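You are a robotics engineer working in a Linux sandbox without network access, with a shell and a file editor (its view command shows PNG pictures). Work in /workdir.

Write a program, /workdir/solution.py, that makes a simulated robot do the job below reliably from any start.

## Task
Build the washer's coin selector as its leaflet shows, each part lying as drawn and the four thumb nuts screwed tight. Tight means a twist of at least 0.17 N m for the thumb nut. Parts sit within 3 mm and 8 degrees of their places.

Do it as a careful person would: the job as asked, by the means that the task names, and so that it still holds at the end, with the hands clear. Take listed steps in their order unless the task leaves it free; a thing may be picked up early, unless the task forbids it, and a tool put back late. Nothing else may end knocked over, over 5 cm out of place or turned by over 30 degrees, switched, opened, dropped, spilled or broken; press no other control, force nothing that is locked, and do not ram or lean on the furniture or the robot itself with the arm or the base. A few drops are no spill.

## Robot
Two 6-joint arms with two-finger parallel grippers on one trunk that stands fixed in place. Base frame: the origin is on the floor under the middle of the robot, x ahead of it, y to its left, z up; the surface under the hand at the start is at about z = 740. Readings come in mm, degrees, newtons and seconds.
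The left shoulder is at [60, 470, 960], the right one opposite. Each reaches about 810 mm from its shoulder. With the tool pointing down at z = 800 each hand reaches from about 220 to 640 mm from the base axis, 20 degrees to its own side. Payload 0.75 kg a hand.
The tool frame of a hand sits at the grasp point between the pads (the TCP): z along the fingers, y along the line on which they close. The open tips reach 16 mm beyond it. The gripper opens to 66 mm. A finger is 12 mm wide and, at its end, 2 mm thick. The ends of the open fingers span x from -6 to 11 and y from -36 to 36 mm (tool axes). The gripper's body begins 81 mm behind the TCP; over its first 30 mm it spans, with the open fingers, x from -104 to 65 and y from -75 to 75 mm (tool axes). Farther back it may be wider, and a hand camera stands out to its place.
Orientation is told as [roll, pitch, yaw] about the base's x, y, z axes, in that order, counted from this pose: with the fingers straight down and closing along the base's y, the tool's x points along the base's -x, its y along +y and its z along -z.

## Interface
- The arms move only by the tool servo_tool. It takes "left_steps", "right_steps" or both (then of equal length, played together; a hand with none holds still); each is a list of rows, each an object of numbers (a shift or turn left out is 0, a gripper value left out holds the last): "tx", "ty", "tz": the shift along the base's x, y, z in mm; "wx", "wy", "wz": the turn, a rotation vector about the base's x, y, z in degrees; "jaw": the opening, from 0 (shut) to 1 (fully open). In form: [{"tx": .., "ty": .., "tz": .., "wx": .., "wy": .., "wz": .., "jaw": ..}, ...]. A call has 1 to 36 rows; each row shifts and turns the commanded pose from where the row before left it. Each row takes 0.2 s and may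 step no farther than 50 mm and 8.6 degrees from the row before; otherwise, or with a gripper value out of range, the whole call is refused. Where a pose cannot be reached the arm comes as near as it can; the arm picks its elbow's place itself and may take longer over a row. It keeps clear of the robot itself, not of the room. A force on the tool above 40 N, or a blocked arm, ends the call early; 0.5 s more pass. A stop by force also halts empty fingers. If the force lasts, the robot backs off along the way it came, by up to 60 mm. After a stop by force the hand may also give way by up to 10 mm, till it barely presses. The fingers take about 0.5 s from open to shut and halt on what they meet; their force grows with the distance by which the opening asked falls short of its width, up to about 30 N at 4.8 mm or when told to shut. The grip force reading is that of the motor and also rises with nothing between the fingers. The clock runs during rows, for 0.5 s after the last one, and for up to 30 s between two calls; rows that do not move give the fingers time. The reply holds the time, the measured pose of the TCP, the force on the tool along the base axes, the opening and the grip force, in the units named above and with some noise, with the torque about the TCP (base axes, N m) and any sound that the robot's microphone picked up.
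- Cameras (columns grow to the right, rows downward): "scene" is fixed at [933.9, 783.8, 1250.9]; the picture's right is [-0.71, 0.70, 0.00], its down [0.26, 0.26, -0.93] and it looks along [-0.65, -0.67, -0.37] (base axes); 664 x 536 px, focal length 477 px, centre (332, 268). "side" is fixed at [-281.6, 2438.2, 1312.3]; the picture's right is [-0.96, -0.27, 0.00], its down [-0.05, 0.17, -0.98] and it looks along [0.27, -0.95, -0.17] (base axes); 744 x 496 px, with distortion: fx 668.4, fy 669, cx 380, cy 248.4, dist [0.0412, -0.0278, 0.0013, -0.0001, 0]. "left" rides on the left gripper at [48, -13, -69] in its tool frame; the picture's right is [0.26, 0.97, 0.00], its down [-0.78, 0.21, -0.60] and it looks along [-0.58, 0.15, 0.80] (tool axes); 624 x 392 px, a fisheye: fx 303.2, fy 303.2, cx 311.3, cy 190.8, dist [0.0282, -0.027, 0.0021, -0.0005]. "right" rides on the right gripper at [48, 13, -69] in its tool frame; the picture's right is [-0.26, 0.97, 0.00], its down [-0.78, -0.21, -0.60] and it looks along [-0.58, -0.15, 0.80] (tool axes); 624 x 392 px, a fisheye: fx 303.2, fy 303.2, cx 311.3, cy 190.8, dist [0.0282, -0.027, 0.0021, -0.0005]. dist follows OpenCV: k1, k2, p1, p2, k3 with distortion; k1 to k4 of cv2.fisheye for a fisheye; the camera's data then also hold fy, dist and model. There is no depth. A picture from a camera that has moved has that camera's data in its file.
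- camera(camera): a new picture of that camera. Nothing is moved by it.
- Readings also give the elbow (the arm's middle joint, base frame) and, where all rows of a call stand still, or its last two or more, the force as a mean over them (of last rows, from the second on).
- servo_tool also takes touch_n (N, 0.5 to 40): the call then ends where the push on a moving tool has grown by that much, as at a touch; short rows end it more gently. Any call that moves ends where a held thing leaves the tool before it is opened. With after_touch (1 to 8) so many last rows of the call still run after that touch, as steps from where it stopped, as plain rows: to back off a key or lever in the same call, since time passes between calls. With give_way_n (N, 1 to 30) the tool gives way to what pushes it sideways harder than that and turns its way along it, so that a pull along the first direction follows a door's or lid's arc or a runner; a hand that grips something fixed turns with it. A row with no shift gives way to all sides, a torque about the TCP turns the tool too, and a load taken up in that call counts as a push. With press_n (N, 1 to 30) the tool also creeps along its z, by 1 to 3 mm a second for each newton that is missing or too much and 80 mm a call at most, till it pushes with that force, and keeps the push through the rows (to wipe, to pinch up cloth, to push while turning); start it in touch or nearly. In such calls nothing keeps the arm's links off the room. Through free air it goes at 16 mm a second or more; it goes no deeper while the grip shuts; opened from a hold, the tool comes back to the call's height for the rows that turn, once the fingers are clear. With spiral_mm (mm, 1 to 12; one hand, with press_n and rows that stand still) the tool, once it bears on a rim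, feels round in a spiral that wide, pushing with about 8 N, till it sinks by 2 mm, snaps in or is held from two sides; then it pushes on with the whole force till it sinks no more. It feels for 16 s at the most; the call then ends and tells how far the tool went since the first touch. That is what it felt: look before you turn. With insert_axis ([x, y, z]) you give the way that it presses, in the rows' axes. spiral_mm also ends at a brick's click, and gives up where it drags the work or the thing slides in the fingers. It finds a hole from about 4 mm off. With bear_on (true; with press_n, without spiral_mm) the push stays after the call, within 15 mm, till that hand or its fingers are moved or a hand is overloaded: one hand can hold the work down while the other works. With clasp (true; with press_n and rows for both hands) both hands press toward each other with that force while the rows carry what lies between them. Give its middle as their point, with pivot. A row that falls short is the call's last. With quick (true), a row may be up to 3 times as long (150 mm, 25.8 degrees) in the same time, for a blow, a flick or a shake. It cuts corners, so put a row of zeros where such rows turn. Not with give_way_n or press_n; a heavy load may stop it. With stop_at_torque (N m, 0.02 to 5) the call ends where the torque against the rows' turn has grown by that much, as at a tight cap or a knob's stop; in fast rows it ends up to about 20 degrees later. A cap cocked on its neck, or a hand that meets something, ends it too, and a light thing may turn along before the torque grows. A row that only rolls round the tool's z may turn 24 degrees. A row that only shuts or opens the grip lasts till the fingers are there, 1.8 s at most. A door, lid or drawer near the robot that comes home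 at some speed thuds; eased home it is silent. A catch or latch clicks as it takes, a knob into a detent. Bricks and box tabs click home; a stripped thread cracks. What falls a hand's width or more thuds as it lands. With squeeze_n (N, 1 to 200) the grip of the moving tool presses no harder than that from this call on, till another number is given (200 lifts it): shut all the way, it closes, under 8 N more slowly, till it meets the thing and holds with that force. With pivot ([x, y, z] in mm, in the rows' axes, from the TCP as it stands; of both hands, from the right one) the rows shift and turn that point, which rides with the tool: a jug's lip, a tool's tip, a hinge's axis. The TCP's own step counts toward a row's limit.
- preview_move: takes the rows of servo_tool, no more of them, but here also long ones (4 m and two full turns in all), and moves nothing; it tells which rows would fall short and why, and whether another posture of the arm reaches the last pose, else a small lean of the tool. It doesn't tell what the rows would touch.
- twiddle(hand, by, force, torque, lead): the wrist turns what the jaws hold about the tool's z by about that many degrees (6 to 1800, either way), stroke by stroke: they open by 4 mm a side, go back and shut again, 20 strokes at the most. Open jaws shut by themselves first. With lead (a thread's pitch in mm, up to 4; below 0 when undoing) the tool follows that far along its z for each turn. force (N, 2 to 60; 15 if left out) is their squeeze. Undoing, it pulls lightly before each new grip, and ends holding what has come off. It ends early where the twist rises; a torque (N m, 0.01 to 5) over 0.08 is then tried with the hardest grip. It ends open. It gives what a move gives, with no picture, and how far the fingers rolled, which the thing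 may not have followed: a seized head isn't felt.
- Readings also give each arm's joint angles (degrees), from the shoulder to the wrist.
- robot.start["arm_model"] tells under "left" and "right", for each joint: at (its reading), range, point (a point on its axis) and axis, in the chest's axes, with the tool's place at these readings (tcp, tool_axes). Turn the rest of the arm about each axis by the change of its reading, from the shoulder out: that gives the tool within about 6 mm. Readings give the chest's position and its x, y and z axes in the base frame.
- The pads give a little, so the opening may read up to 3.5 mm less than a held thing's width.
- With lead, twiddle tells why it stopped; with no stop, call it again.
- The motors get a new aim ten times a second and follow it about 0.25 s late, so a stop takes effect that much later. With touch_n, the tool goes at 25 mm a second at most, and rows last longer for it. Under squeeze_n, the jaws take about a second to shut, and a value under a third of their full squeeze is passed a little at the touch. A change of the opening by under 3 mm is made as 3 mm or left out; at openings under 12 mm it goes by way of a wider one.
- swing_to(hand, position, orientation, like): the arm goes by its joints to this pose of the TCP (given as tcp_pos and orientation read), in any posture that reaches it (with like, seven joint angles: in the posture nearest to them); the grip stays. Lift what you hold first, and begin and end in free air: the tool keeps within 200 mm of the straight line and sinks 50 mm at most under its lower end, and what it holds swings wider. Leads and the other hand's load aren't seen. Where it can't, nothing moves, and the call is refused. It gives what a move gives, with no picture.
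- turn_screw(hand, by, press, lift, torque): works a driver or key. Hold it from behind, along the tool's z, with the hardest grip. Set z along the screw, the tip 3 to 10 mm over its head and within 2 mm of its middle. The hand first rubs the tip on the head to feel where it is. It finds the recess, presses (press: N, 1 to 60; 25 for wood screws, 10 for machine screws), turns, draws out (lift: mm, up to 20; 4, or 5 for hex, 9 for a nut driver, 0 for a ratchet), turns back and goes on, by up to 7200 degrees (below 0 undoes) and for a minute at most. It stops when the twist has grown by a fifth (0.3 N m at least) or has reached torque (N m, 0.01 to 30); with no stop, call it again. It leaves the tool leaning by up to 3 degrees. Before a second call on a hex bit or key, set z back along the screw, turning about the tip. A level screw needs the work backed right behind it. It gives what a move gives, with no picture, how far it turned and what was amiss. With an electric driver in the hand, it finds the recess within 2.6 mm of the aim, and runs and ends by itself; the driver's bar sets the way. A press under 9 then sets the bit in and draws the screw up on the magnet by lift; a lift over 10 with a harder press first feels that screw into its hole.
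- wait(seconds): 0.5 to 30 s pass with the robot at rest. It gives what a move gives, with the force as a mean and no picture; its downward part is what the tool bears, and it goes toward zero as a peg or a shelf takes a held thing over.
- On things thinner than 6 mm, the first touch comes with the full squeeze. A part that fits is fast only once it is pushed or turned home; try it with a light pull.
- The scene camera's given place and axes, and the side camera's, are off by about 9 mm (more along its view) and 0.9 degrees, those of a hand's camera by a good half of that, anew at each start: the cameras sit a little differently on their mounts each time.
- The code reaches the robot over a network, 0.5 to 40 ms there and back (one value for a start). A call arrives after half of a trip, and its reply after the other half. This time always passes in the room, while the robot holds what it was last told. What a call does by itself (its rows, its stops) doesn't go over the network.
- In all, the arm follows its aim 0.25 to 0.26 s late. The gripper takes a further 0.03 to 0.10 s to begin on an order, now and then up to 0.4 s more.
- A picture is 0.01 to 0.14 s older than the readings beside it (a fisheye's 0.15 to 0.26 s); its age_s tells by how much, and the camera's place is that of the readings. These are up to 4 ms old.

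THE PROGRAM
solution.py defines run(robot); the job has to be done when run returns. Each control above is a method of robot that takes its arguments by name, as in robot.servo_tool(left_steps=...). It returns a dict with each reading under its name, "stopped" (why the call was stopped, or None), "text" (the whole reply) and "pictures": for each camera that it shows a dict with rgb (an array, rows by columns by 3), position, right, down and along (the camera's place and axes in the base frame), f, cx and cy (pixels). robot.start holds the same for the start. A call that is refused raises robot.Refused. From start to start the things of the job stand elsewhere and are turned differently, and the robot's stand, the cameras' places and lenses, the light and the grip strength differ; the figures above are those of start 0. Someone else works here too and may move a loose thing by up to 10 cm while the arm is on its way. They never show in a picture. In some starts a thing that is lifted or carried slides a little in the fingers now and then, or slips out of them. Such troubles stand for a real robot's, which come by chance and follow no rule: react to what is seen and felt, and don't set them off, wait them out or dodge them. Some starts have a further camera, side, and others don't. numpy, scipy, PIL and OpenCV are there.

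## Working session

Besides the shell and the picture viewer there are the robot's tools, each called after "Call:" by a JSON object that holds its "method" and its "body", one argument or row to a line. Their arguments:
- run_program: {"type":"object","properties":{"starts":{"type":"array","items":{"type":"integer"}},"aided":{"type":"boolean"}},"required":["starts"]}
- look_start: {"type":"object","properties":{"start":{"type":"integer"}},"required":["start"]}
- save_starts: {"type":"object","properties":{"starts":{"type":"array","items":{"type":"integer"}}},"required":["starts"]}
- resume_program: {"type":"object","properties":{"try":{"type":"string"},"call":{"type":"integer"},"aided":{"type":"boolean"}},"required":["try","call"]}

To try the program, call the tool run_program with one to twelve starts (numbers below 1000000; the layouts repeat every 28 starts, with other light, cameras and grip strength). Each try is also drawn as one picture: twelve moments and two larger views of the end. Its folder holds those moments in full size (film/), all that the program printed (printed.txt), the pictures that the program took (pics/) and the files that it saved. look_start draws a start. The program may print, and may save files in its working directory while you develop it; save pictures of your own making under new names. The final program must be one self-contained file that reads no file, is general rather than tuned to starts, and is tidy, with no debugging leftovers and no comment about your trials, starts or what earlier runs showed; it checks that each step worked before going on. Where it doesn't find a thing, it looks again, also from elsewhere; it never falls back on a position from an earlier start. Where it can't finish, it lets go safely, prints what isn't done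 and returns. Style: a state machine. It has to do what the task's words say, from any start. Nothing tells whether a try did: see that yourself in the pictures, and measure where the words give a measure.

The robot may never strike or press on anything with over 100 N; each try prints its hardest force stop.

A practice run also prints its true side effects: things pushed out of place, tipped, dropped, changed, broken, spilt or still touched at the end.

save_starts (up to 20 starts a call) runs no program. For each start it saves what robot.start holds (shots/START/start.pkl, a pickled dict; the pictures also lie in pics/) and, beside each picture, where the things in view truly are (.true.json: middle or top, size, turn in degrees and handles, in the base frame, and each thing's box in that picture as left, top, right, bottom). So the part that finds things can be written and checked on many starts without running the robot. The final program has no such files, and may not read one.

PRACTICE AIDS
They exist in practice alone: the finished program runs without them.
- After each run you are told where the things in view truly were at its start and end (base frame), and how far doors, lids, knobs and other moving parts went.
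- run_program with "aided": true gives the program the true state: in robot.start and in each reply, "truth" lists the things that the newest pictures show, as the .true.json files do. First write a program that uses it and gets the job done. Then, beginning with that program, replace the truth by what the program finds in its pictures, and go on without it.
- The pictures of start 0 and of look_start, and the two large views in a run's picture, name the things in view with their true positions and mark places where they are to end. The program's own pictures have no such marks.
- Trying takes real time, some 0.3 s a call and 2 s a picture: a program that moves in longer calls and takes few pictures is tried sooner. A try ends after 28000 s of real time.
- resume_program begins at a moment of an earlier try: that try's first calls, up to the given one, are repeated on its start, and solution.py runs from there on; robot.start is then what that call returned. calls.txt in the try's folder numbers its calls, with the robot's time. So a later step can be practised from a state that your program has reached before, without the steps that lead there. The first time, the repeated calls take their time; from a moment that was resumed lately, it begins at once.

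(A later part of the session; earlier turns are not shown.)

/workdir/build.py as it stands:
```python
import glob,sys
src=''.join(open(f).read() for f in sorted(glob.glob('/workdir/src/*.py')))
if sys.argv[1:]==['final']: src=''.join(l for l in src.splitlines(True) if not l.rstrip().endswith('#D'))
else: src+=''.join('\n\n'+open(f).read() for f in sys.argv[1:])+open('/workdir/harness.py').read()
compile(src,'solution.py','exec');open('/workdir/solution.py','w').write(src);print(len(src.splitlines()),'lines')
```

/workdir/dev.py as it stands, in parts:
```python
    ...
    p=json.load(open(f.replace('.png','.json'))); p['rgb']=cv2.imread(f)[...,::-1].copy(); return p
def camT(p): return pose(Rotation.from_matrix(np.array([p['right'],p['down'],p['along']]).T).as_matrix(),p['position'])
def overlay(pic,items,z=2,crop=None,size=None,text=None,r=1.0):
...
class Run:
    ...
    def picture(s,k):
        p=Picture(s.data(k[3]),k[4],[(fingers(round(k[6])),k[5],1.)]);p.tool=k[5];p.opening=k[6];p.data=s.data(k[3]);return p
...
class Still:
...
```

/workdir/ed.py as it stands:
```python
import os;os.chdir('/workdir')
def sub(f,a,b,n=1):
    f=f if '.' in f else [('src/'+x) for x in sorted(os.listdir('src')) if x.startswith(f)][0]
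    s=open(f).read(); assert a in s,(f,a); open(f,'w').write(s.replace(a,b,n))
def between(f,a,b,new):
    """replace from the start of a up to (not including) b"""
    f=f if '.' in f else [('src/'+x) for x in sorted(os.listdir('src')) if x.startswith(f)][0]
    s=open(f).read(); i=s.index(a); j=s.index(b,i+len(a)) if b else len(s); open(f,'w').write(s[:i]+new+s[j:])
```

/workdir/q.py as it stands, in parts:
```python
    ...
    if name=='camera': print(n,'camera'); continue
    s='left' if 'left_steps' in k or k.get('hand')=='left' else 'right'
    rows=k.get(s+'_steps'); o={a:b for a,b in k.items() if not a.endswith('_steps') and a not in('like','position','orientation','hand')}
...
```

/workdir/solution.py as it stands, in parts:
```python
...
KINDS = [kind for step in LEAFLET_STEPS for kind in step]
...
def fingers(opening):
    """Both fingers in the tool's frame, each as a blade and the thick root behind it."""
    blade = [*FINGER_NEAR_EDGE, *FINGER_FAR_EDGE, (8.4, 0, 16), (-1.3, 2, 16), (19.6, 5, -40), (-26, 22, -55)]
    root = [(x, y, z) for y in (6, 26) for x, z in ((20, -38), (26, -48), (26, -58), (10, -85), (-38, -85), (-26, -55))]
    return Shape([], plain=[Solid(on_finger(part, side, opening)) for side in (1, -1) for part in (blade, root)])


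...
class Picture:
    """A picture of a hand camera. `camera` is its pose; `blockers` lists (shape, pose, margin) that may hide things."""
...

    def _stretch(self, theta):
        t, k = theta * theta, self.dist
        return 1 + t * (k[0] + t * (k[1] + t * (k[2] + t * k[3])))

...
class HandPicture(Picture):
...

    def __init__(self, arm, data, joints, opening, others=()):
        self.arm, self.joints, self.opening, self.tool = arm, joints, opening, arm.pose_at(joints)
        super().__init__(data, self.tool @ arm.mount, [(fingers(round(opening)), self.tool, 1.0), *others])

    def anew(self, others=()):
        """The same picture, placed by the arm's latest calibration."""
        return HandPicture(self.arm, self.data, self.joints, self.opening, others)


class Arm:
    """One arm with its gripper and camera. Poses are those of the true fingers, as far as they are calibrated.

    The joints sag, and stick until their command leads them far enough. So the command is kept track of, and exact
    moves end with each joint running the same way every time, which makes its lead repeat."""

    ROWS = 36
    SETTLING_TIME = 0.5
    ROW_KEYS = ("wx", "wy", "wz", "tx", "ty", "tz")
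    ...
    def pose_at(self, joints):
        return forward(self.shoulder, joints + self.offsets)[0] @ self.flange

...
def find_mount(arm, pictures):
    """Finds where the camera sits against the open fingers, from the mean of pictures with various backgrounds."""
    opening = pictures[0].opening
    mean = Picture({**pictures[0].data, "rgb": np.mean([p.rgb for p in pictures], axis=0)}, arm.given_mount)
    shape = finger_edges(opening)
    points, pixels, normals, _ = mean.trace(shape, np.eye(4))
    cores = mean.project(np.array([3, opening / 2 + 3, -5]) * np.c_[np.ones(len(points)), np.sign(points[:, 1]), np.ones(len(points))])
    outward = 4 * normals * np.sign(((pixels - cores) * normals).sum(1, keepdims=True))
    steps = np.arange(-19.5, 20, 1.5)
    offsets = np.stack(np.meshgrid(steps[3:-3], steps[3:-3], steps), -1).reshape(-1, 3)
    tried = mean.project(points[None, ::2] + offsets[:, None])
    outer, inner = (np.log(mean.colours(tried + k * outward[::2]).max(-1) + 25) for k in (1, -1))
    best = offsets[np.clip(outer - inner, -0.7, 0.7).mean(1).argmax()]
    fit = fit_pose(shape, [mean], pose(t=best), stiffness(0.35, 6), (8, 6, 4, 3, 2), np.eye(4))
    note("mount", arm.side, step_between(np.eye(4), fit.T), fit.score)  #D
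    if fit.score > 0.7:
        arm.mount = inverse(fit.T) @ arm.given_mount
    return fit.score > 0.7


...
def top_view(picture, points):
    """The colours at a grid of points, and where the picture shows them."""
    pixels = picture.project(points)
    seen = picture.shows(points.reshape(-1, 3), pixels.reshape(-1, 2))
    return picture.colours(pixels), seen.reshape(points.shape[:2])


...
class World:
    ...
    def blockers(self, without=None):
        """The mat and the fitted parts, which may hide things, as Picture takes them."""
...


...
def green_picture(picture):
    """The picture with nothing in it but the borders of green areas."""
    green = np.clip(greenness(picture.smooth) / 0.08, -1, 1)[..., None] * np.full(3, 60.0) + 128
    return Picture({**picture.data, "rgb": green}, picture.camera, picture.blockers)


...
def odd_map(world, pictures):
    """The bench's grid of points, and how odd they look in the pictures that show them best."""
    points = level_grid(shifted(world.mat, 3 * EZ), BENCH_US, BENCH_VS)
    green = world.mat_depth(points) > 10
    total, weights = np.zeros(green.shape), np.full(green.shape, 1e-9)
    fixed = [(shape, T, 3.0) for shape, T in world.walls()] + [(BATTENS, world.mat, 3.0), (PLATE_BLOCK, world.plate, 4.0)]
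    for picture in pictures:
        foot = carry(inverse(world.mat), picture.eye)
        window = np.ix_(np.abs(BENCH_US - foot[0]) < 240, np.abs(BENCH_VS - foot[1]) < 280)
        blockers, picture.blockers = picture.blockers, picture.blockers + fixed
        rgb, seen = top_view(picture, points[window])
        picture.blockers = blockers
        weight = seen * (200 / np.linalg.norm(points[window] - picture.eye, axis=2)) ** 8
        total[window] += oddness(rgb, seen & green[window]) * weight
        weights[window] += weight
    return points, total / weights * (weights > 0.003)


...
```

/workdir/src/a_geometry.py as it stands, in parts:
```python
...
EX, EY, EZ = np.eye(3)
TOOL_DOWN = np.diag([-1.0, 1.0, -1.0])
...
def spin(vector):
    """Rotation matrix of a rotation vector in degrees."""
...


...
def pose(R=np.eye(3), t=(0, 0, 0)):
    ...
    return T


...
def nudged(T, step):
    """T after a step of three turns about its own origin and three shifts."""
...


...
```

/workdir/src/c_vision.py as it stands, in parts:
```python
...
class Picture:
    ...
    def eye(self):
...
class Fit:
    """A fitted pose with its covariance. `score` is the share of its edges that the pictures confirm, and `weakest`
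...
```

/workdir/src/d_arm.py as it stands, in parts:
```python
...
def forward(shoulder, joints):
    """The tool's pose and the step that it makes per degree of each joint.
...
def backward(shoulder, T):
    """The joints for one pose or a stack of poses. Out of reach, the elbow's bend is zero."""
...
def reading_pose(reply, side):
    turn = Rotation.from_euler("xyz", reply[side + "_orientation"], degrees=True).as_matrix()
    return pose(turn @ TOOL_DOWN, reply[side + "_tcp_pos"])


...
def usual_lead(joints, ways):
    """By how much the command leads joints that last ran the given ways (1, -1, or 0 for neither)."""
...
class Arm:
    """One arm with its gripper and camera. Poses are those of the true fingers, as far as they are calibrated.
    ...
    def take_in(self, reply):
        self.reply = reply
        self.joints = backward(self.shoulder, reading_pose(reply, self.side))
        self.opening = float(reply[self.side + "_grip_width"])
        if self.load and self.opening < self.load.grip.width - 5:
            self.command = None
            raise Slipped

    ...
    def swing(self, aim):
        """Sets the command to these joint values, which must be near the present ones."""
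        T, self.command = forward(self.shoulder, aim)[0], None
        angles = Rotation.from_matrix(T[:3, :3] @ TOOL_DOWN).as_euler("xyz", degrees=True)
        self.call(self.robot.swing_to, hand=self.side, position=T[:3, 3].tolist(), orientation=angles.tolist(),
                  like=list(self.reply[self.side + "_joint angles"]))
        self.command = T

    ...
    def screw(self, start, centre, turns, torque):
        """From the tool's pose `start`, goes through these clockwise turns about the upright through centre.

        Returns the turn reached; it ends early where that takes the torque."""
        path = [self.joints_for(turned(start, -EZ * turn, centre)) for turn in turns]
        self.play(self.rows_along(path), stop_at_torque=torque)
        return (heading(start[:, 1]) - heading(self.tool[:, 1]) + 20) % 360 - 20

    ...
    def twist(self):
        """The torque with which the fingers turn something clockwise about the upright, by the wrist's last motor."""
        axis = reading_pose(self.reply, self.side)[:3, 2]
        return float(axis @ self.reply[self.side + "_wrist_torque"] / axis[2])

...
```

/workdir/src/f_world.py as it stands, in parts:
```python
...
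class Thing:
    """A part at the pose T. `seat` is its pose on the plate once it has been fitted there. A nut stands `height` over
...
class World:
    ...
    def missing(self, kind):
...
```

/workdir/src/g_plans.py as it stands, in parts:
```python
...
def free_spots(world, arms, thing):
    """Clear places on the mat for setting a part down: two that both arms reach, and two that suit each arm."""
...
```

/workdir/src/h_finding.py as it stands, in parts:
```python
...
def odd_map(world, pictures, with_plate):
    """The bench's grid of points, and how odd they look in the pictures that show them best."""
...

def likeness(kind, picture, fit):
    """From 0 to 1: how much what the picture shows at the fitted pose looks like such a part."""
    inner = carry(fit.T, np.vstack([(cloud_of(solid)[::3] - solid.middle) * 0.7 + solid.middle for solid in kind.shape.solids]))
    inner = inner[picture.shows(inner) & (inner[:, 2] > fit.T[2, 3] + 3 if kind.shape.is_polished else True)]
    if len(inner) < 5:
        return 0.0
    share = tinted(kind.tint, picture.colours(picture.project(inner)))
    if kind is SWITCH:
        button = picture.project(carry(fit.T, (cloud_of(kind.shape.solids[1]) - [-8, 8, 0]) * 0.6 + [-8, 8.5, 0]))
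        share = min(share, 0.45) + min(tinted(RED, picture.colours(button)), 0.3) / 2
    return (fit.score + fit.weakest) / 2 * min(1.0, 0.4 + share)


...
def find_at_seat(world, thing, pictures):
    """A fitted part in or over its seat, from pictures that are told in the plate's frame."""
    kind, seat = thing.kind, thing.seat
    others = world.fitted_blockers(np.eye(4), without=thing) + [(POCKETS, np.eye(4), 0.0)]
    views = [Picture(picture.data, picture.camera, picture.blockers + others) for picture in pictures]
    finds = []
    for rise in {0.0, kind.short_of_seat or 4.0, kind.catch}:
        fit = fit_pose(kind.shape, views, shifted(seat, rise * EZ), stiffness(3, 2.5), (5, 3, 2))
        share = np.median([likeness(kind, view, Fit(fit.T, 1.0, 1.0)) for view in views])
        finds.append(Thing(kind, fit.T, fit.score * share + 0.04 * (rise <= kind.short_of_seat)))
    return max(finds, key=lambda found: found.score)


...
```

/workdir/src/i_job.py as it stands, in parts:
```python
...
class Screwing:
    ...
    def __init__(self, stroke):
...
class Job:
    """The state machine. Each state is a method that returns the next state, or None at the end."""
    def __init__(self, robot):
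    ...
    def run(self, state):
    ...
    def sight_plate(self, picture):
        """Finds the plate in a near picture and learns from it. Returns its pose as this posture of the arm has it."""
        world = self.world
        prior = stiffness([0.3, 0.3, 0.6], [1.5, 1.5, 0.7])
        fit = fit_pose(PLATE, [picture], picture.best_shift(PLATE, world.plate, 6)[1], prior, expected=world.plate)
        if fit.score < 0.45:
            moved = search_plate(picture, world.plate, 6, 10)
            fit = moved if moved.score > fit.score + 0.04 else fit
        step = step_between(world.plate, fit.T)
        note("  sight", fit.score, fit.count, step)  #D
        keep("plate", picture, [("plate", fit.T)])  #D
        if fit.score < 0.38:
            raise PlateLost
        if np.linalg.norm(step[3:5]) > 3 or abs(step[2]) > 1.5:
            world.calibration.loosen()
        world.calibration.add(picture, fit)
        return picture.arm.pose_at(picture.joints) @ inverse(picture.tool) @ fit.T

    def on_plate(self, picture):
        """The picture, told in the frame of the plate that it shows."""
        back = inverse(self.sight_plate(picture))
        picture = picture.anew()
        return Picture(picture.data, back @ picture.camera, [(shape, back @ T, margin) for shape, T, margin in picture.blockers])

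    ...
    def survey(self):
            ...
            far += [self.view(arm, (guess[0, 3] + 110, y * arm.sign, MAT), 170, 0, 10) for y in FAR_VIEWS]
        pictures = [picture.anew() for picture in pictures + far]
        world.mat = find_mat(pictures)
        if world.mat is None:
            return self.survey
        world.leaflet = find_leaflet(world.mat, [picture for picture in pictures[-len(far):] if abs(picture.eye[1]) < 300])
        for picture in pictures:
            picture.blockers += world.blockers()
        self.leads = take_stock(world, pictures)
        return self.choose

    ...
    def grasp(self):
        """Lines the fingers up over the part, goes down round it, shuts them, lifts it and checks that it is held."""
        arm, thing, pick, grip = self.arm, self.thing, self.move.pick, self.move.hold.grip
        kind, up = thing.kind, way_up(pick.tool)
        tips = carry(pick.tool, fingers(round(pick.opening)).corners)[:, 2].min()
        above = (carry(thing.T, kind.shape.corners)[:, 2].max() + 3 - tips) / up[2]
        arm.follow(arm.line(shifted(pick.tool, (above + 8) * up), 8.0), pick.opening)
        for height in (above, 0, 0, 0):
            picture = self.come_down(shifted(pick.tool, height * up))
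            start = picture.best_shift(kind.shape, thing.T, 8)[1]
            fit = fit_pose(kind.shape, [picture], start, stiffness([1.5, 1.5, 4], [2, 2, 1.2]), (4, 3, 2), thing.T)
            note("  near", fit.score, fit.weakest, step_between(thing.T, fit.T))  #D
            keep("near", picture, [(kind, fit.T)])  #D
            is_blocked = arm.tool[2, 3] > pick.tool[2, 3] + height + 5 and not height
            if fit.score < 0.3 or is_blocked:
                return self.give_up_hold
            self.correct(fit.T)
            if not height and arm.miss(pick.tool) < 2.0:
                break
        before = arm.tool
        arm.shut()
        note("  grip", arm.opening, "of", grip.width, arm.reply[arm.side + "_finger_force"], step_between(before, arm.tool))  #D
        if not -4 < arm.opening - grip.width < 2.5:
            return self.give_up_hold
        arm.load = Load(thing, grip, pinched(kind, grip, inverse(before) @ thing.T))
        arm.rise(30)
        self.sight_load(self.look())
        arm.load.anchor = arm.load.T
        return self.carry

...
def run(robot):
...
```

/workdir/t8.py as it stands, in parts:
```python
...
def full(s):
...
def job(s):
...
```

```bash
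cd /workdir; python3 - <<'E'
from ed import *
sub('c','''    def _stretch(self''','''    def placed(self, camera, blockers):
        """The same picture with another pose of its camera and other blockers."""
        other = copy.copy(self)
        other.camera, other.blockers = camera, list(blockers)
        return other

    def _stretch(self''')
between('d','    def __init__(self, arm, data, joints','class Arm','''    def __init__(self, arm, data, joints, opening, others=()):
        super().__init__(data, None)
        self.arm, self.joints, self.opening = arm, joints, opening
        self.locate(others)

    def locate(self, others=()):
        """Places the picture by the arm's latest calibration, and returns it."""
        self.tool = self.arm.pose_at(self.joints)
        self.camera, self.blockers = self.tool @ self.arm.mount, [(fingers(round(self.opening)), self.tool, 1.0), *others]
        return self


''')
sub('h','''[..., None] * np.full(3, 60.0) + 128
    return Picture({**picture.data, "rgb": green}, picture.camera, picture.blockers)''','''[..., None] * np.full(3, 60.0) + 128
    return Picture({**picture.data, "rgb": np.uint8(green)}, picture.camera, picture.blockers)''')
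sub('h','Picture(picture.data, picture.camera, picture.blockers + others)','picture.placed(picture.camera, picture.blockers + others)')
sub('i','''        picture = picture.anew()
        return Picture(picture.data, back @ picture.camera, [(shape''','''        picture.locate()
        return picture.placed(back @ picture.camera, [(shape''')
s=open('src/i_job.py').read().replace('.anew(','.locate(');open('src/i_job.py','w').write(s)
sub('h','''        blockers, picture.blockers = picture.blockers, picture.blockers + fixed
        rgb, seen = top_view(picture, points[window])
        picture.blockers = blockers
''','''        rgb, seen = top_view(picture.placed(picture.camera, picture.blockers + fixed), points[window])
''')
sub('e','np.mean([p.rgb for p in pictures], axis=0)','np.mean([p.rgb for p in pictures], axis=0, dtype=np.float32)')
E
grep -n "anew\|locate(" src/*.py t1[4-9].py | cut -c1-170; echo LIMIT=1900 > x.py; python3 build.py x.py; python3 -m pyflakes solution.py 2>&1 | head
```

```text
src/d_arm.py:73:        self.locate(others)
src/d_arm.py:75:    def locate(self, others=()):
src/i_job.py:113:        picture.locate()
src/i_job.py:174:        guess = max((guess_plate(picture.locate()) for picture in pictures if abs(picture.eye[1]) < 330), key=lambda found: found[0])[1]
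src/i_job.py:188:        pictures = [picture.locate() for picture in pictures + far]
src/i_job.py:227:            picture = self.view(self.arm, world.plate[:3, 3], 140, turn).locate()
src/i_job.py:230:            fit = fit_pose(PLATE, [picture.locate(world.fitted_blockers(rough.T))], rough.T, stiffness(3, 10))
src/i_job.py:279:        """There is no way to take the part: looks at it anew, and if that does not help, takes a neighbour away."""
2452 lines
python3.13: No module named pyflakes
```

```bash
cd /workdir; cat > mock.py <<'E'
"""logic test: perfect arm, faked fits, random troubles"""
import t8,sys,random
from t8 import *
import dev
G=dev.__dict__
class Mock:
    class Refused(Exception): pass
    def __init__(s,n):
        s.start=Still(n).start;s.T={h:reading_pose(s.start,h) for h in('left','right')};s.w=dict(left=66.,right=66.);s.n=0;s.turn={}
    def true(s,h):
        sh=np.array([60,470*(1 if h=='left' else -1),960.]);q=backward(sh,s.T[h])
        return forward(sh,q-usual_lead(q,[a for a in s.job.arms if a.side==h][0].ways))[0]
    def reply(s,stopped=None):
        s.n+=1;r=dict(stopped=stopped,text='')
        for h in s.T:
            T=s.true(h);r.update({h+'_tcp_pos':T[:3,3],h+'_orientation':Rotation.from_matrix(T[:3,:3]@TOOL_DOWN).as_euler('xyz',degrees=True),h+'_grip_width':s.w[h],h+'_finger_force':20,h+'_joint angles':[0]*7,h+'_force':[0,0,0],h+'_wrist_torque':T[:3,2]*-(.35 if s.job.thing and s.job.thing.height<.2 else .06)})
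        return r
    def swing_to(s,hand,position,orientation,like):
        s.T[hand]=pose(Rotation.from_euler('xyz',orientation,degrees=True).as_matrix()@TOOL_DOWN,position);return s.reply()
    def servo_tool(s,**k):
        h='left' if 'left_steps' in k else 'right';j=s.job
        for row in k[h+'_steps']:
            st=np.array([row.get(a,0.) for a in Arm.ROW_KEYS]);assert np.linalg.norm(st[3:])<=50 and np.linalg.norm(st[:3])<=24;s.T[h]=nudged(s.T[h],st)
            if 'jaw' in row: s.w[h]=row['jaw']*66 or (23.5 if j.thing.seat is not None else j.move.hold.grip.width)
        if random.random()<P/10 and j.arm.load: s.w[h]=0
        return s.reply('force' if random.random()<P/40 or k.get('stop_at_torque')==.12 and j.thing.height<.3 else None)
    def camera(s,camera):
        a=[a for a in s.job.arms if a.side==camera][0];C=s.true(camera)@a.given_mount;s.n+=1
        return dict(pictures={camera:{**s.start['pictures'][camera],'position':C[:3,3],'right':C[:3,0],'down':C[:3,1],'along':C[:3,2]}})
P=float(sys.argv[1])
def fake(shape,pics,T,weights,spans=(),expected=None):
    T=T if expected is None else expected
    return Fit(T,.8 if random.random()>P else .1,.8,100,np.eye(6)*.01)
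G['fit_pose']=fake;Picture.best_shift=lambda s,shape,T,span:(.8,T);G['likeness']=lambda k,p,f:f.score;time.sleep=lambda t:0
G['search_plate']=lambda p,g,*a:fake(0,0,job.world.plate,0);G['guess_plate']=lambda p:(1,job.world.plate)
def stock(w,pics,near=None,with_plate=False):
    odd_map(w,pics,with_plate)
    for k in KINDS:
        if w.missing(k): sp=free_spots(w,job.arms,Thing(k,np.eye(4)))[0];w.things.append(Thing(k,pose(spin(-90*EZ),sp+EZ*k.half_height),.8))
    return []
G['take_stock']=stock
lines=[];G['note']=lambda *a:lines.append(' '.join(str(x) for x in a))
for n in map(int,sys.argv[2:]):
    random.seed(n);r=Mock(n);job=r.job=Job(r);w,_=full(n);w.calibration.arms=job.arms;job.world=w;w.calibration.add=lambda *a:0;job.arm=job.arms[0];t0=time.time()
    stock(w,[]);stock(w,[]);job.run(job.choose);print(n,r.n,round(time.time()-t0),Counter(l.split()[1] for l in lines if l[:2] in('==','! ')));lines.clear()
E
(python3 mock.py 0 24 1 & python3 mock.py 0.12 6 14; wait) 2>&1 | cut -c1-900
```

```text
The coin selector is built.
24 656 24 Counter({'choose': 28, 'approach': 21, 'grasp': 21, 'carry': 21, 'insert': 18, 'put_home': 18, 'check': 18, 'nip_up': 8, 'nip': 8, 'start_nut': 4, 'stroke': 4, 'turn_nut': 4, 'set_down': 3, 'inspect': 2, 'aside': 1, 'finish': 1})
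The coin selector is built.
1 631 15 Counter({'choose': 27, 'approach': 20, 'grasp': 20, 'carry': 20, 'insert': 18, 'put_home': 18, 'check': 18, 'nip_up': 8, 'nip': 8, 'start_nut': 4, 'stroke': 4, 'turn_nut': 4, 'set_down': 2, 'inspect': 2, 'finish': 1})
The coin selector is built.
6 964 41 Counter({'choose': 58, 'approach': 39, 'grasp': 35, 'carry': 33, 'check': 25, 'insert': 22, 'put_home': 18, 'nip_up': 11, 'slid?': 10, 'set_down': 9, 'nip': 9, 'give_up_hold': 8, 'give': 8, 'start_nut': 7, 'stroke': 7, 'turn_nut': 7, 'peck': 3, 'inspect': 3, 'doubt_nut': 3, 'doubt': 3, 'slipped': 2, 'aside': 1, 'search': 1, 'find_plate': 1, 'hindered': 1, 'finish': 1})
The coin selector is built.
14 986 34 Counter({'choose': 56, 'approach': 40, 'grasp': 39, 'carry': 38, 'insert': 25, 'check': 23, 'put_home': 18, 'slid?': 14, 'give_up_hold': 10, 'give': 10, 'nip_up': 9, 'set_down': 8, 'nip': 8, 'slipped': 6, 'peck': 5, 'start_nut': 5, 'stroke': 5, 'turn_nut': 5, 'search': 3, 'find_plate': 3, 'inspect': 2, 'doubt_nut': 1, 'doubt': 1, 'finish': 1})
```

Call:
{"method": "run_program", "body": {
  "starts": [1,2,4,12,14,17,21,24]
}}

```text
start 1: the program ran to its end; ended at 2381 s after 1490 calls; force stops 0; side effects: none; picture: runs/030_start1/film.png
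truly, at the start (base frame, mm): long coin ramp middle [315.0, -103.0, 758.0], turned -119.0 degrees; short coin ramp middle [504.0, -467.0, 758.0], turned 173.0 degrees; parting wedge middle [585.0, 24.0, 758.0], turned -28.0 degrees; brake magnet middle [469.0, -201.0, 758.0], turned 117.0 degrees; gauge roller middle [583.0, -350.0, 758.0], turned 83.0 degrees; bounce anvil middle [614.0, -405.0, 758.0], turned -53.0 degrees; coin cradle middle [634.0, -164.0, 751.0], turned 95.0 degrees; return lever middle [392.0, -346.0, 758.0], turned 68.0 degrees; counting switch middle [454.0, -281.0, 758.0], turned 30.0 degrees; selector cover middle [540.0, 225.0, 776.0], turned -90.0 degrees; cover spacer middle [599.0, -133.0, 759.0], turned -42.0 degrees; cover spacer middle [302.0, 53.0, 759.0], turned -133.0 degrees; cover spacer middle [320.0, 252.0, 759.0], turned -3.0 degrees; cover spacer middle [355.0, 366.0, 759.0], turned 124.0 degrees; thumb nut middle [379.0, -25.0, 757.0], turned -122.0 degrees; thumb nut middle [344.0, 116.0, 757.0], turned 28.0 degrees
truly, at the end (base frame, mm): long coin ramp middle [513.0, -18.0, 768.0], turned 76.0 degrees; short coin ramp middle [473.0, -89.0, 768.0], turned 107.0 degrees; parting wedge middle [438.0, -50.0, 768.0], turned -91.0 degrees; brake magnet middle [538.0, -57.0, 768.0], turned -139.0 degrees; gauge roller middle [515.0, -85.0, 768.0], turned 25.0 degrees; bounce anvil middle [496.0, -133.0, 768.0], turned -91.0 degrees; coin cradle middle [472.0, -28.0, 768.0], turned -91.0 degrees; return lever middle [478.0, 36.0, 768.0], turned -90.0 degrees; counting switch middle [440.0, -96.0, 768.0], turned -90.0 degrees; selector cover middle [486.0, -51.0, 788.0], turned -90.0 degrees; cover spacer middle [432.0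, -133.0, 769.0], turned -86.0 degrees; cover spacer middle [537.0, -134.0, 769.0], turned 135.0 degrees; cover spacer middle [539.0, 31.0, 769.0], turned 28.0 degrees; cover spacer middle [434.0, 33.0, 769.0], turned 165.0 degrees; thumb nut middle [432.0, -133.0, 787.0], turned -145.0 degrees; thumb nut middle [433.0, 33.0, 787.0], turned 17.0 degrees
The coin selector is built.
MB 379 calls 1490 real 4553 cpu 147

start 2: the program ran to its end; ended at 519 s after 363 calls; force stops 0; side effects: cs wedge is still touched; picture: runs/030_start2/film.png
truly, at the start (base frame, mm): long coin ramp middle [341.0, 4.0, 758.0], turned 4.0 degrees; short coin ramp middle [407.0, -255.0, 758.0], turned 27.0 degrees; parting wedge middle [640.0, -127.0, 746.0], turned -92.0 degrees; brake magnet middle [382.0, 122.0, 758.0], turned 68.0 degrees; gauge roller middle [572.0, -319.0, 758.0], turned 10.0 degrees; bounce anvil middle [604.0, -325.0, 758.0], turned 7.0 degrees; coin cradle middle [486.0, -136.0, 758.0], turned 71.0 degrees; return lever middle [316.0, -248.0, 758.0], turned 77.0 degrees; counting switch middle [382.0, -61.0, 758.0], turned 99.0 degrees; selector cover middle [540.0, 325.0, 776.0], turned -90.0 degrees; cover spacer middle [642.0, 302.0, 748.0], turned -126.0 degrees; cover spacer middle [356.0, 165.0, 759.0], turned 114.0 degrees; cover spacer middle [318.0, 357.0, 759.0], turned -116.0 degrees; cover spacer middle [374.0, 384.0, 759.0], turned 149.0 degrees; thumb nut middle [417.0, 178.0, 757.0], turned -68.0 degrees; thumb nut middle [361.0, 84.0, 757.0], turned -88.0 degrees
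truly, at the end (base frame, mm): long coin ramp middle [513.0, 84.0, 768.0], turned 76.0 degrees; short coin ramp middle [473.0, 13.0, 768.0], turned 108.0 degrees; parting wedge middle [332.0, 8.0, 784.0], turned -64.0 degrees; brake magnet middle [539.0, 44.0, 768.0], turned -164.0 degrees; gauge roller middle [516.0, 17.0, 768.0], turned 95.0 degrees; bounce anvil middle [497.0, -32.0, 768.0], turned 90.0 degrees; coin cradle middle [486.0, -136.0, 758.0], turned 72.0 degrees; return lever middle [316.0, -248.0, 758.0], turned 77.0 degrees; counting switch middle [382.0, -61.0, 758.0], turned 99.0 degrees; selector cover middle [540.0, 325.0, 776.0], turned -90.0 degrees; cover spacer middle [642.0, 302.0, 748.0], turned -126.0 degrees; cover spacer middle [356.0, 165.0, 759.0], turned 114.0 degrees; cover spacer middle [318.0, 357.0, 759.0], turned -116.0 degrees; cover spacer middle [374.0, 384.0, 759.0], turned 150.0 degrees; thumb nut middle [417.0, 178.0, 757.0], turned -68.0 degrees; thumb nut middle [361.0, 84.0, 757.0], turned -88.0 degrees
Not done: wedge not fitted, switch not fitted, lever not fitted, cradle not fitted, spacer not fitted, spacer not fitted, spacer not fitted, spacer not fitted, cover not fitted, nut not fitted, nut not fitted, nut not fitted, nut not fitted
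MB 611 calls 350 real 841 cpu 51

start 4: the program ran to its end; ended at 2126 s after 1360 calls; force stops 1, the hardest at 40 N; side effects: none; picture: runs/030_start4/film.png
truly, at the start (base frame, mm): long coin ramp middle [614.0, 76.0, 758.0], turned 30.0 degrees; short coin ramp middle [417.0, -317.0, 758.0], turned -4.0 degrees; parting wedge middle [364.0, 174.0, 758.0], turned -8.0 degrees; brake magnet middle [382.0, -46.0, 758.0], turned 162.0 degrees; gauge roller middle [372.0, -225.0, 758.0], turned -149.0 degrees; bounce anvil middle [608.0, -298.0, 758.0], turned -138.0 degrees; coin cradle middle [389.0, 17.0, 758.0], turned -74.0 degrees; return lever middle [514.0, -250.0, 758.0], turned -16.0 degrees; counting switch middle [587.0, -19.0, 758.0], turned 23.0 degrees; selector cover middle [540.0, 375.0, 776.0], turned -90.0 degrees; cover spacer middle [295.0, 82.0, 759.0], turned 128.0 degrees; cover spacer middle [306.0, 155.0, 759.0], turned 52.0 degrees; cover spacer middle [420.0, 390.0, 759.0], turned -90.0 degrees; cover spacer middle [396.0, 564.0, 746.0], turned 2.0 degrees; thumb nut middle [632.0, 240.0, 748.0], turned 5.0 degrees; thumb nut middle [379.0, 358.0, 757.0], turned 73.0 degrees
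truly, at the end (base frame, mm): long coin ramp middle [508.0, 140.0, 768.0], turned -105.0 degrees; short coin ramp middle [466.0, 70.0, 768.0], turned 107.0 degrees; parting wedge middle [432.0, 109.0, 768.0], turned -91.0 degrees; brake magnet middle [531.0, 101.0, 768.0], turned 177.0 degrees; gauge roller middle [508.0, 74.0, 768.0], turned 103.0 degrees; bounce anvil middle [488.0, 25.0, 768.0], turned -91.0 degrees; coin cradle middle [465.0, 132.0, 768.0], turned -90.0 degrees; return lever middle [472.0, 195.0, 768.0], turned -91.0 degrees; counting switch middle [433.0, 63.0, 768.0], turned -91.0 degrees; selector cover middle [478.0, 109.0, 788.0], turned 89.0 degrees; cover spacer middle [427.0, 192.0, 769.0], turned 94.0 degrees; cover spacer middle [424.0, 26.0, 769.0], turned 170.0 degrees; cover spacer middle [533.0, 190.0, 769.0], turned -121.0 degrees; cover spacer middle [529.0, 24.0, 769.0], turned -18.0 degrees; thumb nut middle [530.0, 24.0, 787.0], turned -50.0 degrees; thumb nut middle [424.0, 26.0, 787.0], turned 133.0 degrees
Not done: nut not tight
MB 379 calls 1360 real 3952 cpu 105

start 12: the program ran to its end; ended at 698 s after 478 calls; force stops 0; side effects: none; picture: runs/030_start12/film.png
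truly, at the start (base frame, mm): long coin ramp middle [622.0, 174.0, 756.0], turned 43.0 degrees; short coin ramp middle [505.0, -251.0, 758.0], turned -113.0 degrees; parting wedge middle [631.0, 36.0, 752.0], turned 116.0 degrees; brake magnet middle [566.0, -152.0, 758.0], turned -62.0 degrees; gauge roller middle [322.0, -260.0, 758.0], turned -148.0 degrees; bounce anvil middle [360.0, -302.0, 758.0], turned -44.0 degrees; coin cradle middle [299.0, -21.0, 758.0], turned 90.0 degrees; return lever middle [424.0, -242.0, 758.0], turned 23.0 degrees; counting switch middle [311.0, 33.0, 758.0], turned -131.0 degrees; selector cover middle [540.0, 325.0, 776.0], turned -90.0 degrees; cover spacer middle [329.0, -81.0, 759.0], turned -78.0 degrees; cover spacer middle [444.0, 242.0, 759.0], turned 52.0 degrees; cover spacer middle [375.0, 329.0, 759.0], turned 123.0 degrees; cover spacer middle [450.0, 384.0, 759.0], turned -49.0 degrees; thumb nut middle [384.0, 291.0, 757.0], turned 93.0 degrees; thumb nut middle [346.0, -41.0, 757.0], turned 16.0 degrees
truly, at the end (base frame, mm): long coin ramp middle [513.0, 84.0, 768.0], turned -104.0 degrees; short coin ramp middle [473.0, 12.0, 768.0], turned -72.0 degrees; parting wedge middle [685.0, 29.0, 747.0], turned 50.0 degrees; brake magnet middle [538.0, 44.0, 768.0], turned 143.0 degrees; gauge roller middle [515.0, 16.0, 768.0], turned 120.0 degrees; bounce anvil middle [497.0, -32.0, 768.0], turned 90.0 degrees; coin cradle middle [299.0, -21.0, 758.0], turned 90.0 degrees; return lever middle [424.0, -242.0, 758.0], turned 22.0 degrees; counting switch middle [311.0, 33.0, 758.0], turned -131.0 degrees; selector cover middle [540.0, 325.0, 776.0], turned -90.0 degrees; cover spacer middle [329.0, -81.0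, 759.0], turned -78.0 degrees; cover spacer middle [444.0, 242.0, 759.0], turned 52.0 degrees; cover spacer middle [375.0, 329.0, 759.0], turned 123.0 degrees; cover spacer middle [450.0, 384.0, 759.0], turned -49.0 degrees; thumb nut middle [384.0, 291.0, 757.0], turned 92.0 degrees; thumb nut middle [346.0, -41.0, 757.0], turned 16.0 degrees
Not done: wedge not fitted, switch not fitted, lever not fitted, cradle not fitted, spacer not fitted, spacer not fitted, spacer not fitted, spacer not fitted, cover not fitted, nut not fitted, nut not fitted, nut not fitted, nut not fitted
MB 370 calls 478 real 1209 cpu 59

start 14: the program ran to its end; ended at 644 s after 457 calls; force stops 0; side effects: cs lever is still touched; picture: runs/030_start14/film.png
truly, at the start (base frame, mm): long coin ramp middle [411.0, -285.0, 758.0], turned -150.0 degrees; short coin ramp middle [357.0, -414.0, 758.0], turned 114.0 degrees; parting wedge middle [302.0, -274.0, 758.0], turned -164.0 degrees; brake magnet middle [614.0, -274.0, 758.0], turned 75.0 degrees; gauge roller middle [472.0, -385.0, 758.0], turned -12.0 degrees; bounce anvil middle [533.0, -378.0, 758.0], turned -41.0 degrees; coin cradle middle [605.0, -227.0, 758.0], turned -57.0 degrees; return lever middle [633.0, -431.0, 749.0], turned 90.0 degrees; counting switch middle [558.0, -282.0, 758.0], turned 67.0 degrees; selector cover middle [540.0, 225.0, 776.0], turned -90.0 degrees; cover spacer middle [382.0, -20.0, 759.0], turned -114.0 degrees; cover spacer middle [338.0, -5.0, 759.0], turned -31.0 degrees; cover spacer middle [444.0, 257.0, 759.0], turned -55.0 degrees; cover spacer middle [390.0, 408.0, 746.0], turned -177.0 degrees; thumb nut middle [349.0, 194.0, 757.0], turned -15.0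 degrees; thumb nut middle [291.0, 89.0, 757.0], turned 101.0 degrees
truly, at the end (base frame, mm): long coin ramp middle [513.0, -17.0, 768.0], turned 76.0 degrees; short coin ramp middle [473.0, -88.0, 768.0], turned 108.0 degrees; parting wedge middle [438.0, -51.0, 768.0], turned -90.0 degrees; brake magnet middle [538.0, -55.0, 770.0], turned -69.0 degrees; gauge roller middle [515.0, -84.0, 768.0], turned -133.0 degrees; bounce anvil middle [497.0, -131.0, 768.0], turned -90.0 degrees; coin cradle middle [605.0, -227.0, 758.0], turned -57.0 degrees; return lever middle [354.0, 57.0, 818.0], turned -90.0 degrees; counting switch middle [441.0, -96.0, 768.0], turned -90.0 degrees; selector cover middle [540.0, 225.0, 776.0], turned -90.0 degrees; cover spacer middle [382.0, -20.0, 759.0], turned -114.0 degrees; cover spacer middle [338.0, -5.0, 759.0], turned -31.0 degrees; cover spacer middle [444.0, 257.0, 759.0], turned -55.0 degrees; cover spacer middle [390.0, 408.0, 746.0], turned -177.0 degrees; thumb nut middle [349.0, 194.0, 757.0], turned -15.0 degrees; thumb nut middle [291.0, 89.0, 757.0], turned 101.0 degrees
Not done: lever not fitted, cradle not fitted, spacer not fitted, spacer not fitted, spacer not fitted, spacer not fitted, cover not fitted, nut not fitted, nut not fitted, nut not fitted, nut not fitted
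MB 347 calls 444 real 938 cpu 60

start 17: the program ran to its end; ended at 1665 s after 1094 calls; force stops 2, the hardest at 40 N; side effects: none; picture: runs/030_start17/film.png
truly, at the start (base frame, mm): long coin ramp middle [385.0, -156.0, 758.0], turned 28.0 degrees; short coin ramp middle [328.0, -242.0, 758.0], turned -171.0 degrees; parting wedge middle [327.0, 114.0, 758.0], turned 114.0 degrees; brake magnet middle [633.0, 28.0, 747.0], turned 89.0 degrees; gauge roller middle [490.0, -346.0, 758.0], turned 91.0 degrees; bounce anvil middle [414.0, -261.0, 758.0], turned 151.0 degrees; coin cradle middle [344.0, 4.0, 758.0], turned 163.0 degrees; return lever middle [353.0, -299.0, 758.0], turned -179.0 degrees; counting switch middle [642.0, -169.0, 749.0], turned -91.0 degrees; selector cover middle [540.0, 325.0, 776.0], turned -90.0 degrees; cover spacer middle [286.0, 141.0, 759.0], turned 141.0 degrees; cover spacer middle [326.0, 65.0, 759.0], turned 178.0 degrees; cover spacer middle [387.0, 328.0, 759.0], turned 64.0 degrees; cover spacer middle [426.0, 513.0, 746.0], turned 1.0 degrees; thumb nut middle [348.0, -98.0, 757.0], turned -15.0 degrees; thumb nut middle [372.0, 163.0, 757.0], turned -52.0 degrees
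truly, at the end (base frame, mm): long coin ramp middle [513.0, 83.0, 768.0], turned -104.0 degrees; short coin ramp middle [473.0, 12.0, 768.0], turned -72.0 degrees; parting wedge middle [438.0, 51.0, 768.0], turned -90.0 degrees; brake magnet middle [538.0, 44.0, 768.0], turned 43.0 degrees; gauge roller middle [515.0, 16.0, 768.0], turned 33.0 degrees; bounce anvil middle [404.0, -288.0, 758.0], turned -171.0 degrees; coin cradle middle [472.0, 74.0, 768.0], turned -90.0 degrees; return lever middle [477.0, 137.0, 768.0], turned -90.0 degrees; counting switch middle [440.0, 4.0, 768.0], turned -90.0 degrees; selector cover middle [540.0, 325.0, 776.0], turned -90.0 degrees; cover spacer middle [538.0, 133.0, 769.0], turned -68.0 degrees; cover spacer middle [432.0, -33.0, 769.0], turned 134.0 degrees; cover spacer middle [432.0, 133.0, 769.0], turned 123.0 degrees; cover spacer middle [501.0, -33.0, 770.0], turned -83.0 degrees; thumb nut middle [348.0, -98.0, 757.0], turned -15.0 degrees; thumb nut middle [372.0, 163.0, 757.0], turned -51.0 degrees
Not done: spacer not fitted, cover not fitted, nut not fitted, nut not fitted, nut not fitted, nut not fitted
MB 488 calls 1094 real 2330 cpu 143

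start 21: the program ran to its end; ended at 2192 s after 1392 calls; force stops 4, the hardest at 40 N; side effects: none; picture: runs/030_start21/film.png
truly, at the start (base frame, mm): long coin ramp middle [626.0, -123.0, 755.0], turned 128.0 degrees; short coin ramp middle [357.0, -418.0, 758.0], turned -139.0 degrees; parting wedge middle [371.0, -224.0, 758.0], turned -13.0 degrees; brake magnet middle [633.0, -184.0, 747.0], turned 8.0 degrees; gauge roller middle [419.0, -459.0, 758.0], turned -172.0 degrees; bounce anvil middle [442.0, -341.0, 758.0], turned 89.0 degrees; coin cradle middle [591.0, -301.0, 758.0], turned 82.0 degrees; return lever middle [487.0, -502.0, 757.0], turned 22.0 degrees; counting switch middle [381.0, 32.0, 758.0], turned 94.0 degrees; selector cover middle [540.0, 225.0, 776.0], turned -90.0 degrees; cover spacer middle [396.0, -37.0, 759.0], turned -70.0 degrees; cover spacer middle [506.0, 78.0, 759.0], turned -42.0 degrees; cover spacer middle [389.0, 256.0, 759.0], turned 149.0 degrees; cover spacer middle [407.0, 386.0, 759.0], turned -156.0 degrees; thumb nut middle [376.0, -156.0, 757.0], turned -147.0 degrees; thumb nut middle [337.0, -8.0, 757.0], turned 176.0 degrees
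truly, at the end (base frame, mm): long coin ramp middle [518.0, -20.0, 768.0], turned -104.0 degrees; short coin ramp middle [476.0, -91.0, 768.0], turned -73.0 degrees; parting wedge middle [441.0, -53.0, 768.0], turned -91.0 degrees; brake magnet middle [541.0, -59.0, 768.0], turned 158.0 degrees; gauge roller middle [518.0, -87.0, 768.0], turned -31.0 degrees; bounce anvil middle [499.0, -135.0, 768.0], turned -92.0 degrees; coin cradle middle [475.0, -30.0, 768.0], turned -91.0 degrees; return lever middle [482.0, 34.0, 768.0], turned -91.0 degrees; counting switch middle [443.0, -98.0, 768.0], turned -91.0 degrees; selector cover middle [490.0, -54.0, 788.0], turned -91.0 degrees; cover spacer middle [435.0, -134.0, 769.0], turned 17.0 degrees; cover spacer middle [540.0, -137.0, 769.0], turned -100.0 degrees; cover spacer middle [543.0, 29.0, 769.0], turned -147.0 degrees; cover spacer middle [437.0, 31.0, 769.0], turned 158.0 degrees; thumb nut middle [540.0, -137.0, 787.0], turned -106.0 degrees; thumb nut middle [434.0, -135.0, 787.0], turned 45.0 degrees
The coin selector is built.
MB 373 calls 1392 real 4265 cpu 86

start 24: the program ran to its end; ended at 765 s after 495 calls; force stops 25, the hardest at 58 N; side effects: cs cover is still touched; picture: runs/030_start24/film.png
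truly, at the start (base frame, mm): long coin ramp middle [353.0, -90.0, 758.0], turned -47.0 degrees; short coin ramp middle [602.0, -453.0, 758.0], turned 175.0 degrees; parting wedge middle [389.0, -306.0, 758.0], turned 102.0 degrees; brake magnet middle [640.0, -177.0, 747.0], turned -90.0 degrees; gauge roller middle [611.0, -418.0, 758.0], turned -88.0 degrees; bounce anvil middle [504.0, -498.0, 758.0], turned 15.0 degrees; coin cradle middle [305.0, -285.0, 758.0], turned 47.0 degrees; return lever middle [388.0, -421.0, 758.0], turned -125.0 degrees; counting switch middle [665.0, -236.0, 747.0], turned -179.0 degrees; selector cover middle [540.0, 225.0, 776.0], turned -90.0 degrees; cover spacer middle [445.0, 163.0, 759.0], turned 8.0 degrees; cover spacer middle [412.0, 77.0, 759.0], turned -40.0 degrees; cover spacer middle [396.0, 235.0, 759.0], turned 5.0 degrees; cover spacer middle [406.0, 366.0, 759.0], turned -80.0 degrees; thumb nut middle [580.0, 18.0, 757.0], turned -100.0 degrees; thumb nut middle [317.0, 39.0, 757.0], turned 100.0 degrees
truly, at the end (base frame, mm): long coin ramp middle [514.0, -16.0, 768.0], turned 76.0 degrees; short coin ramp middle [474.0, -87.0, 768.0], turned -72.0 degrees; parting wedge middle [389.0, -305.0, 758.0], turned 102.0 degrees; brake magnet middle [640.0, -177.0, 747.0], turned -90.0 degrees; gauge roller middle [516.0, -83.0, 768.0], turned 63.0 degrees; bounce anvil middle [504.0, -499.0, 757.0], turned 15.0 degrees; coin cradle middle [305.0, -284.0, 758.0], turned 47.0 degrees; return lever middle [388.0, -420.0, 758.0], turned -125.0 degrees; counting switch middle [665.0, -236.0, 747.0], turned -179.0 degrees; selector cover middle [323.0, -27.0, 777.0], turned 178.0 degrees; cover spacer middle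 [445.0, 163.0, 759.0], turned 8.0 degrees; cover spacer middle [412.0, 77.0, 759.0], turned -40.0 degrees; cover spacer middle [396.0, 235.0, 759.0], turned 5.0 degrees; cover spacer middle [406.0, 366.0, 759.0], turned -80.0 degrees; thumb nut middle [367.0, -7.0, 757.0], turned 162.0 degrees; thumb nut middle [320.0, 42.0, 757.0], turned 98.0 degrees
Not done: anvil not fitted, magnet not fitted, wedge not fitted, switch not fitted, lever not fitted, cradle not fitted, spacer not fitted, spacer not fitted, spacer not fitted, spacer not fitted, cover not fitted, nut not fitted, nut not fitted, nut not fitted, nut not fitted
MB 305 calls 482 real 1370 cpu 106
```

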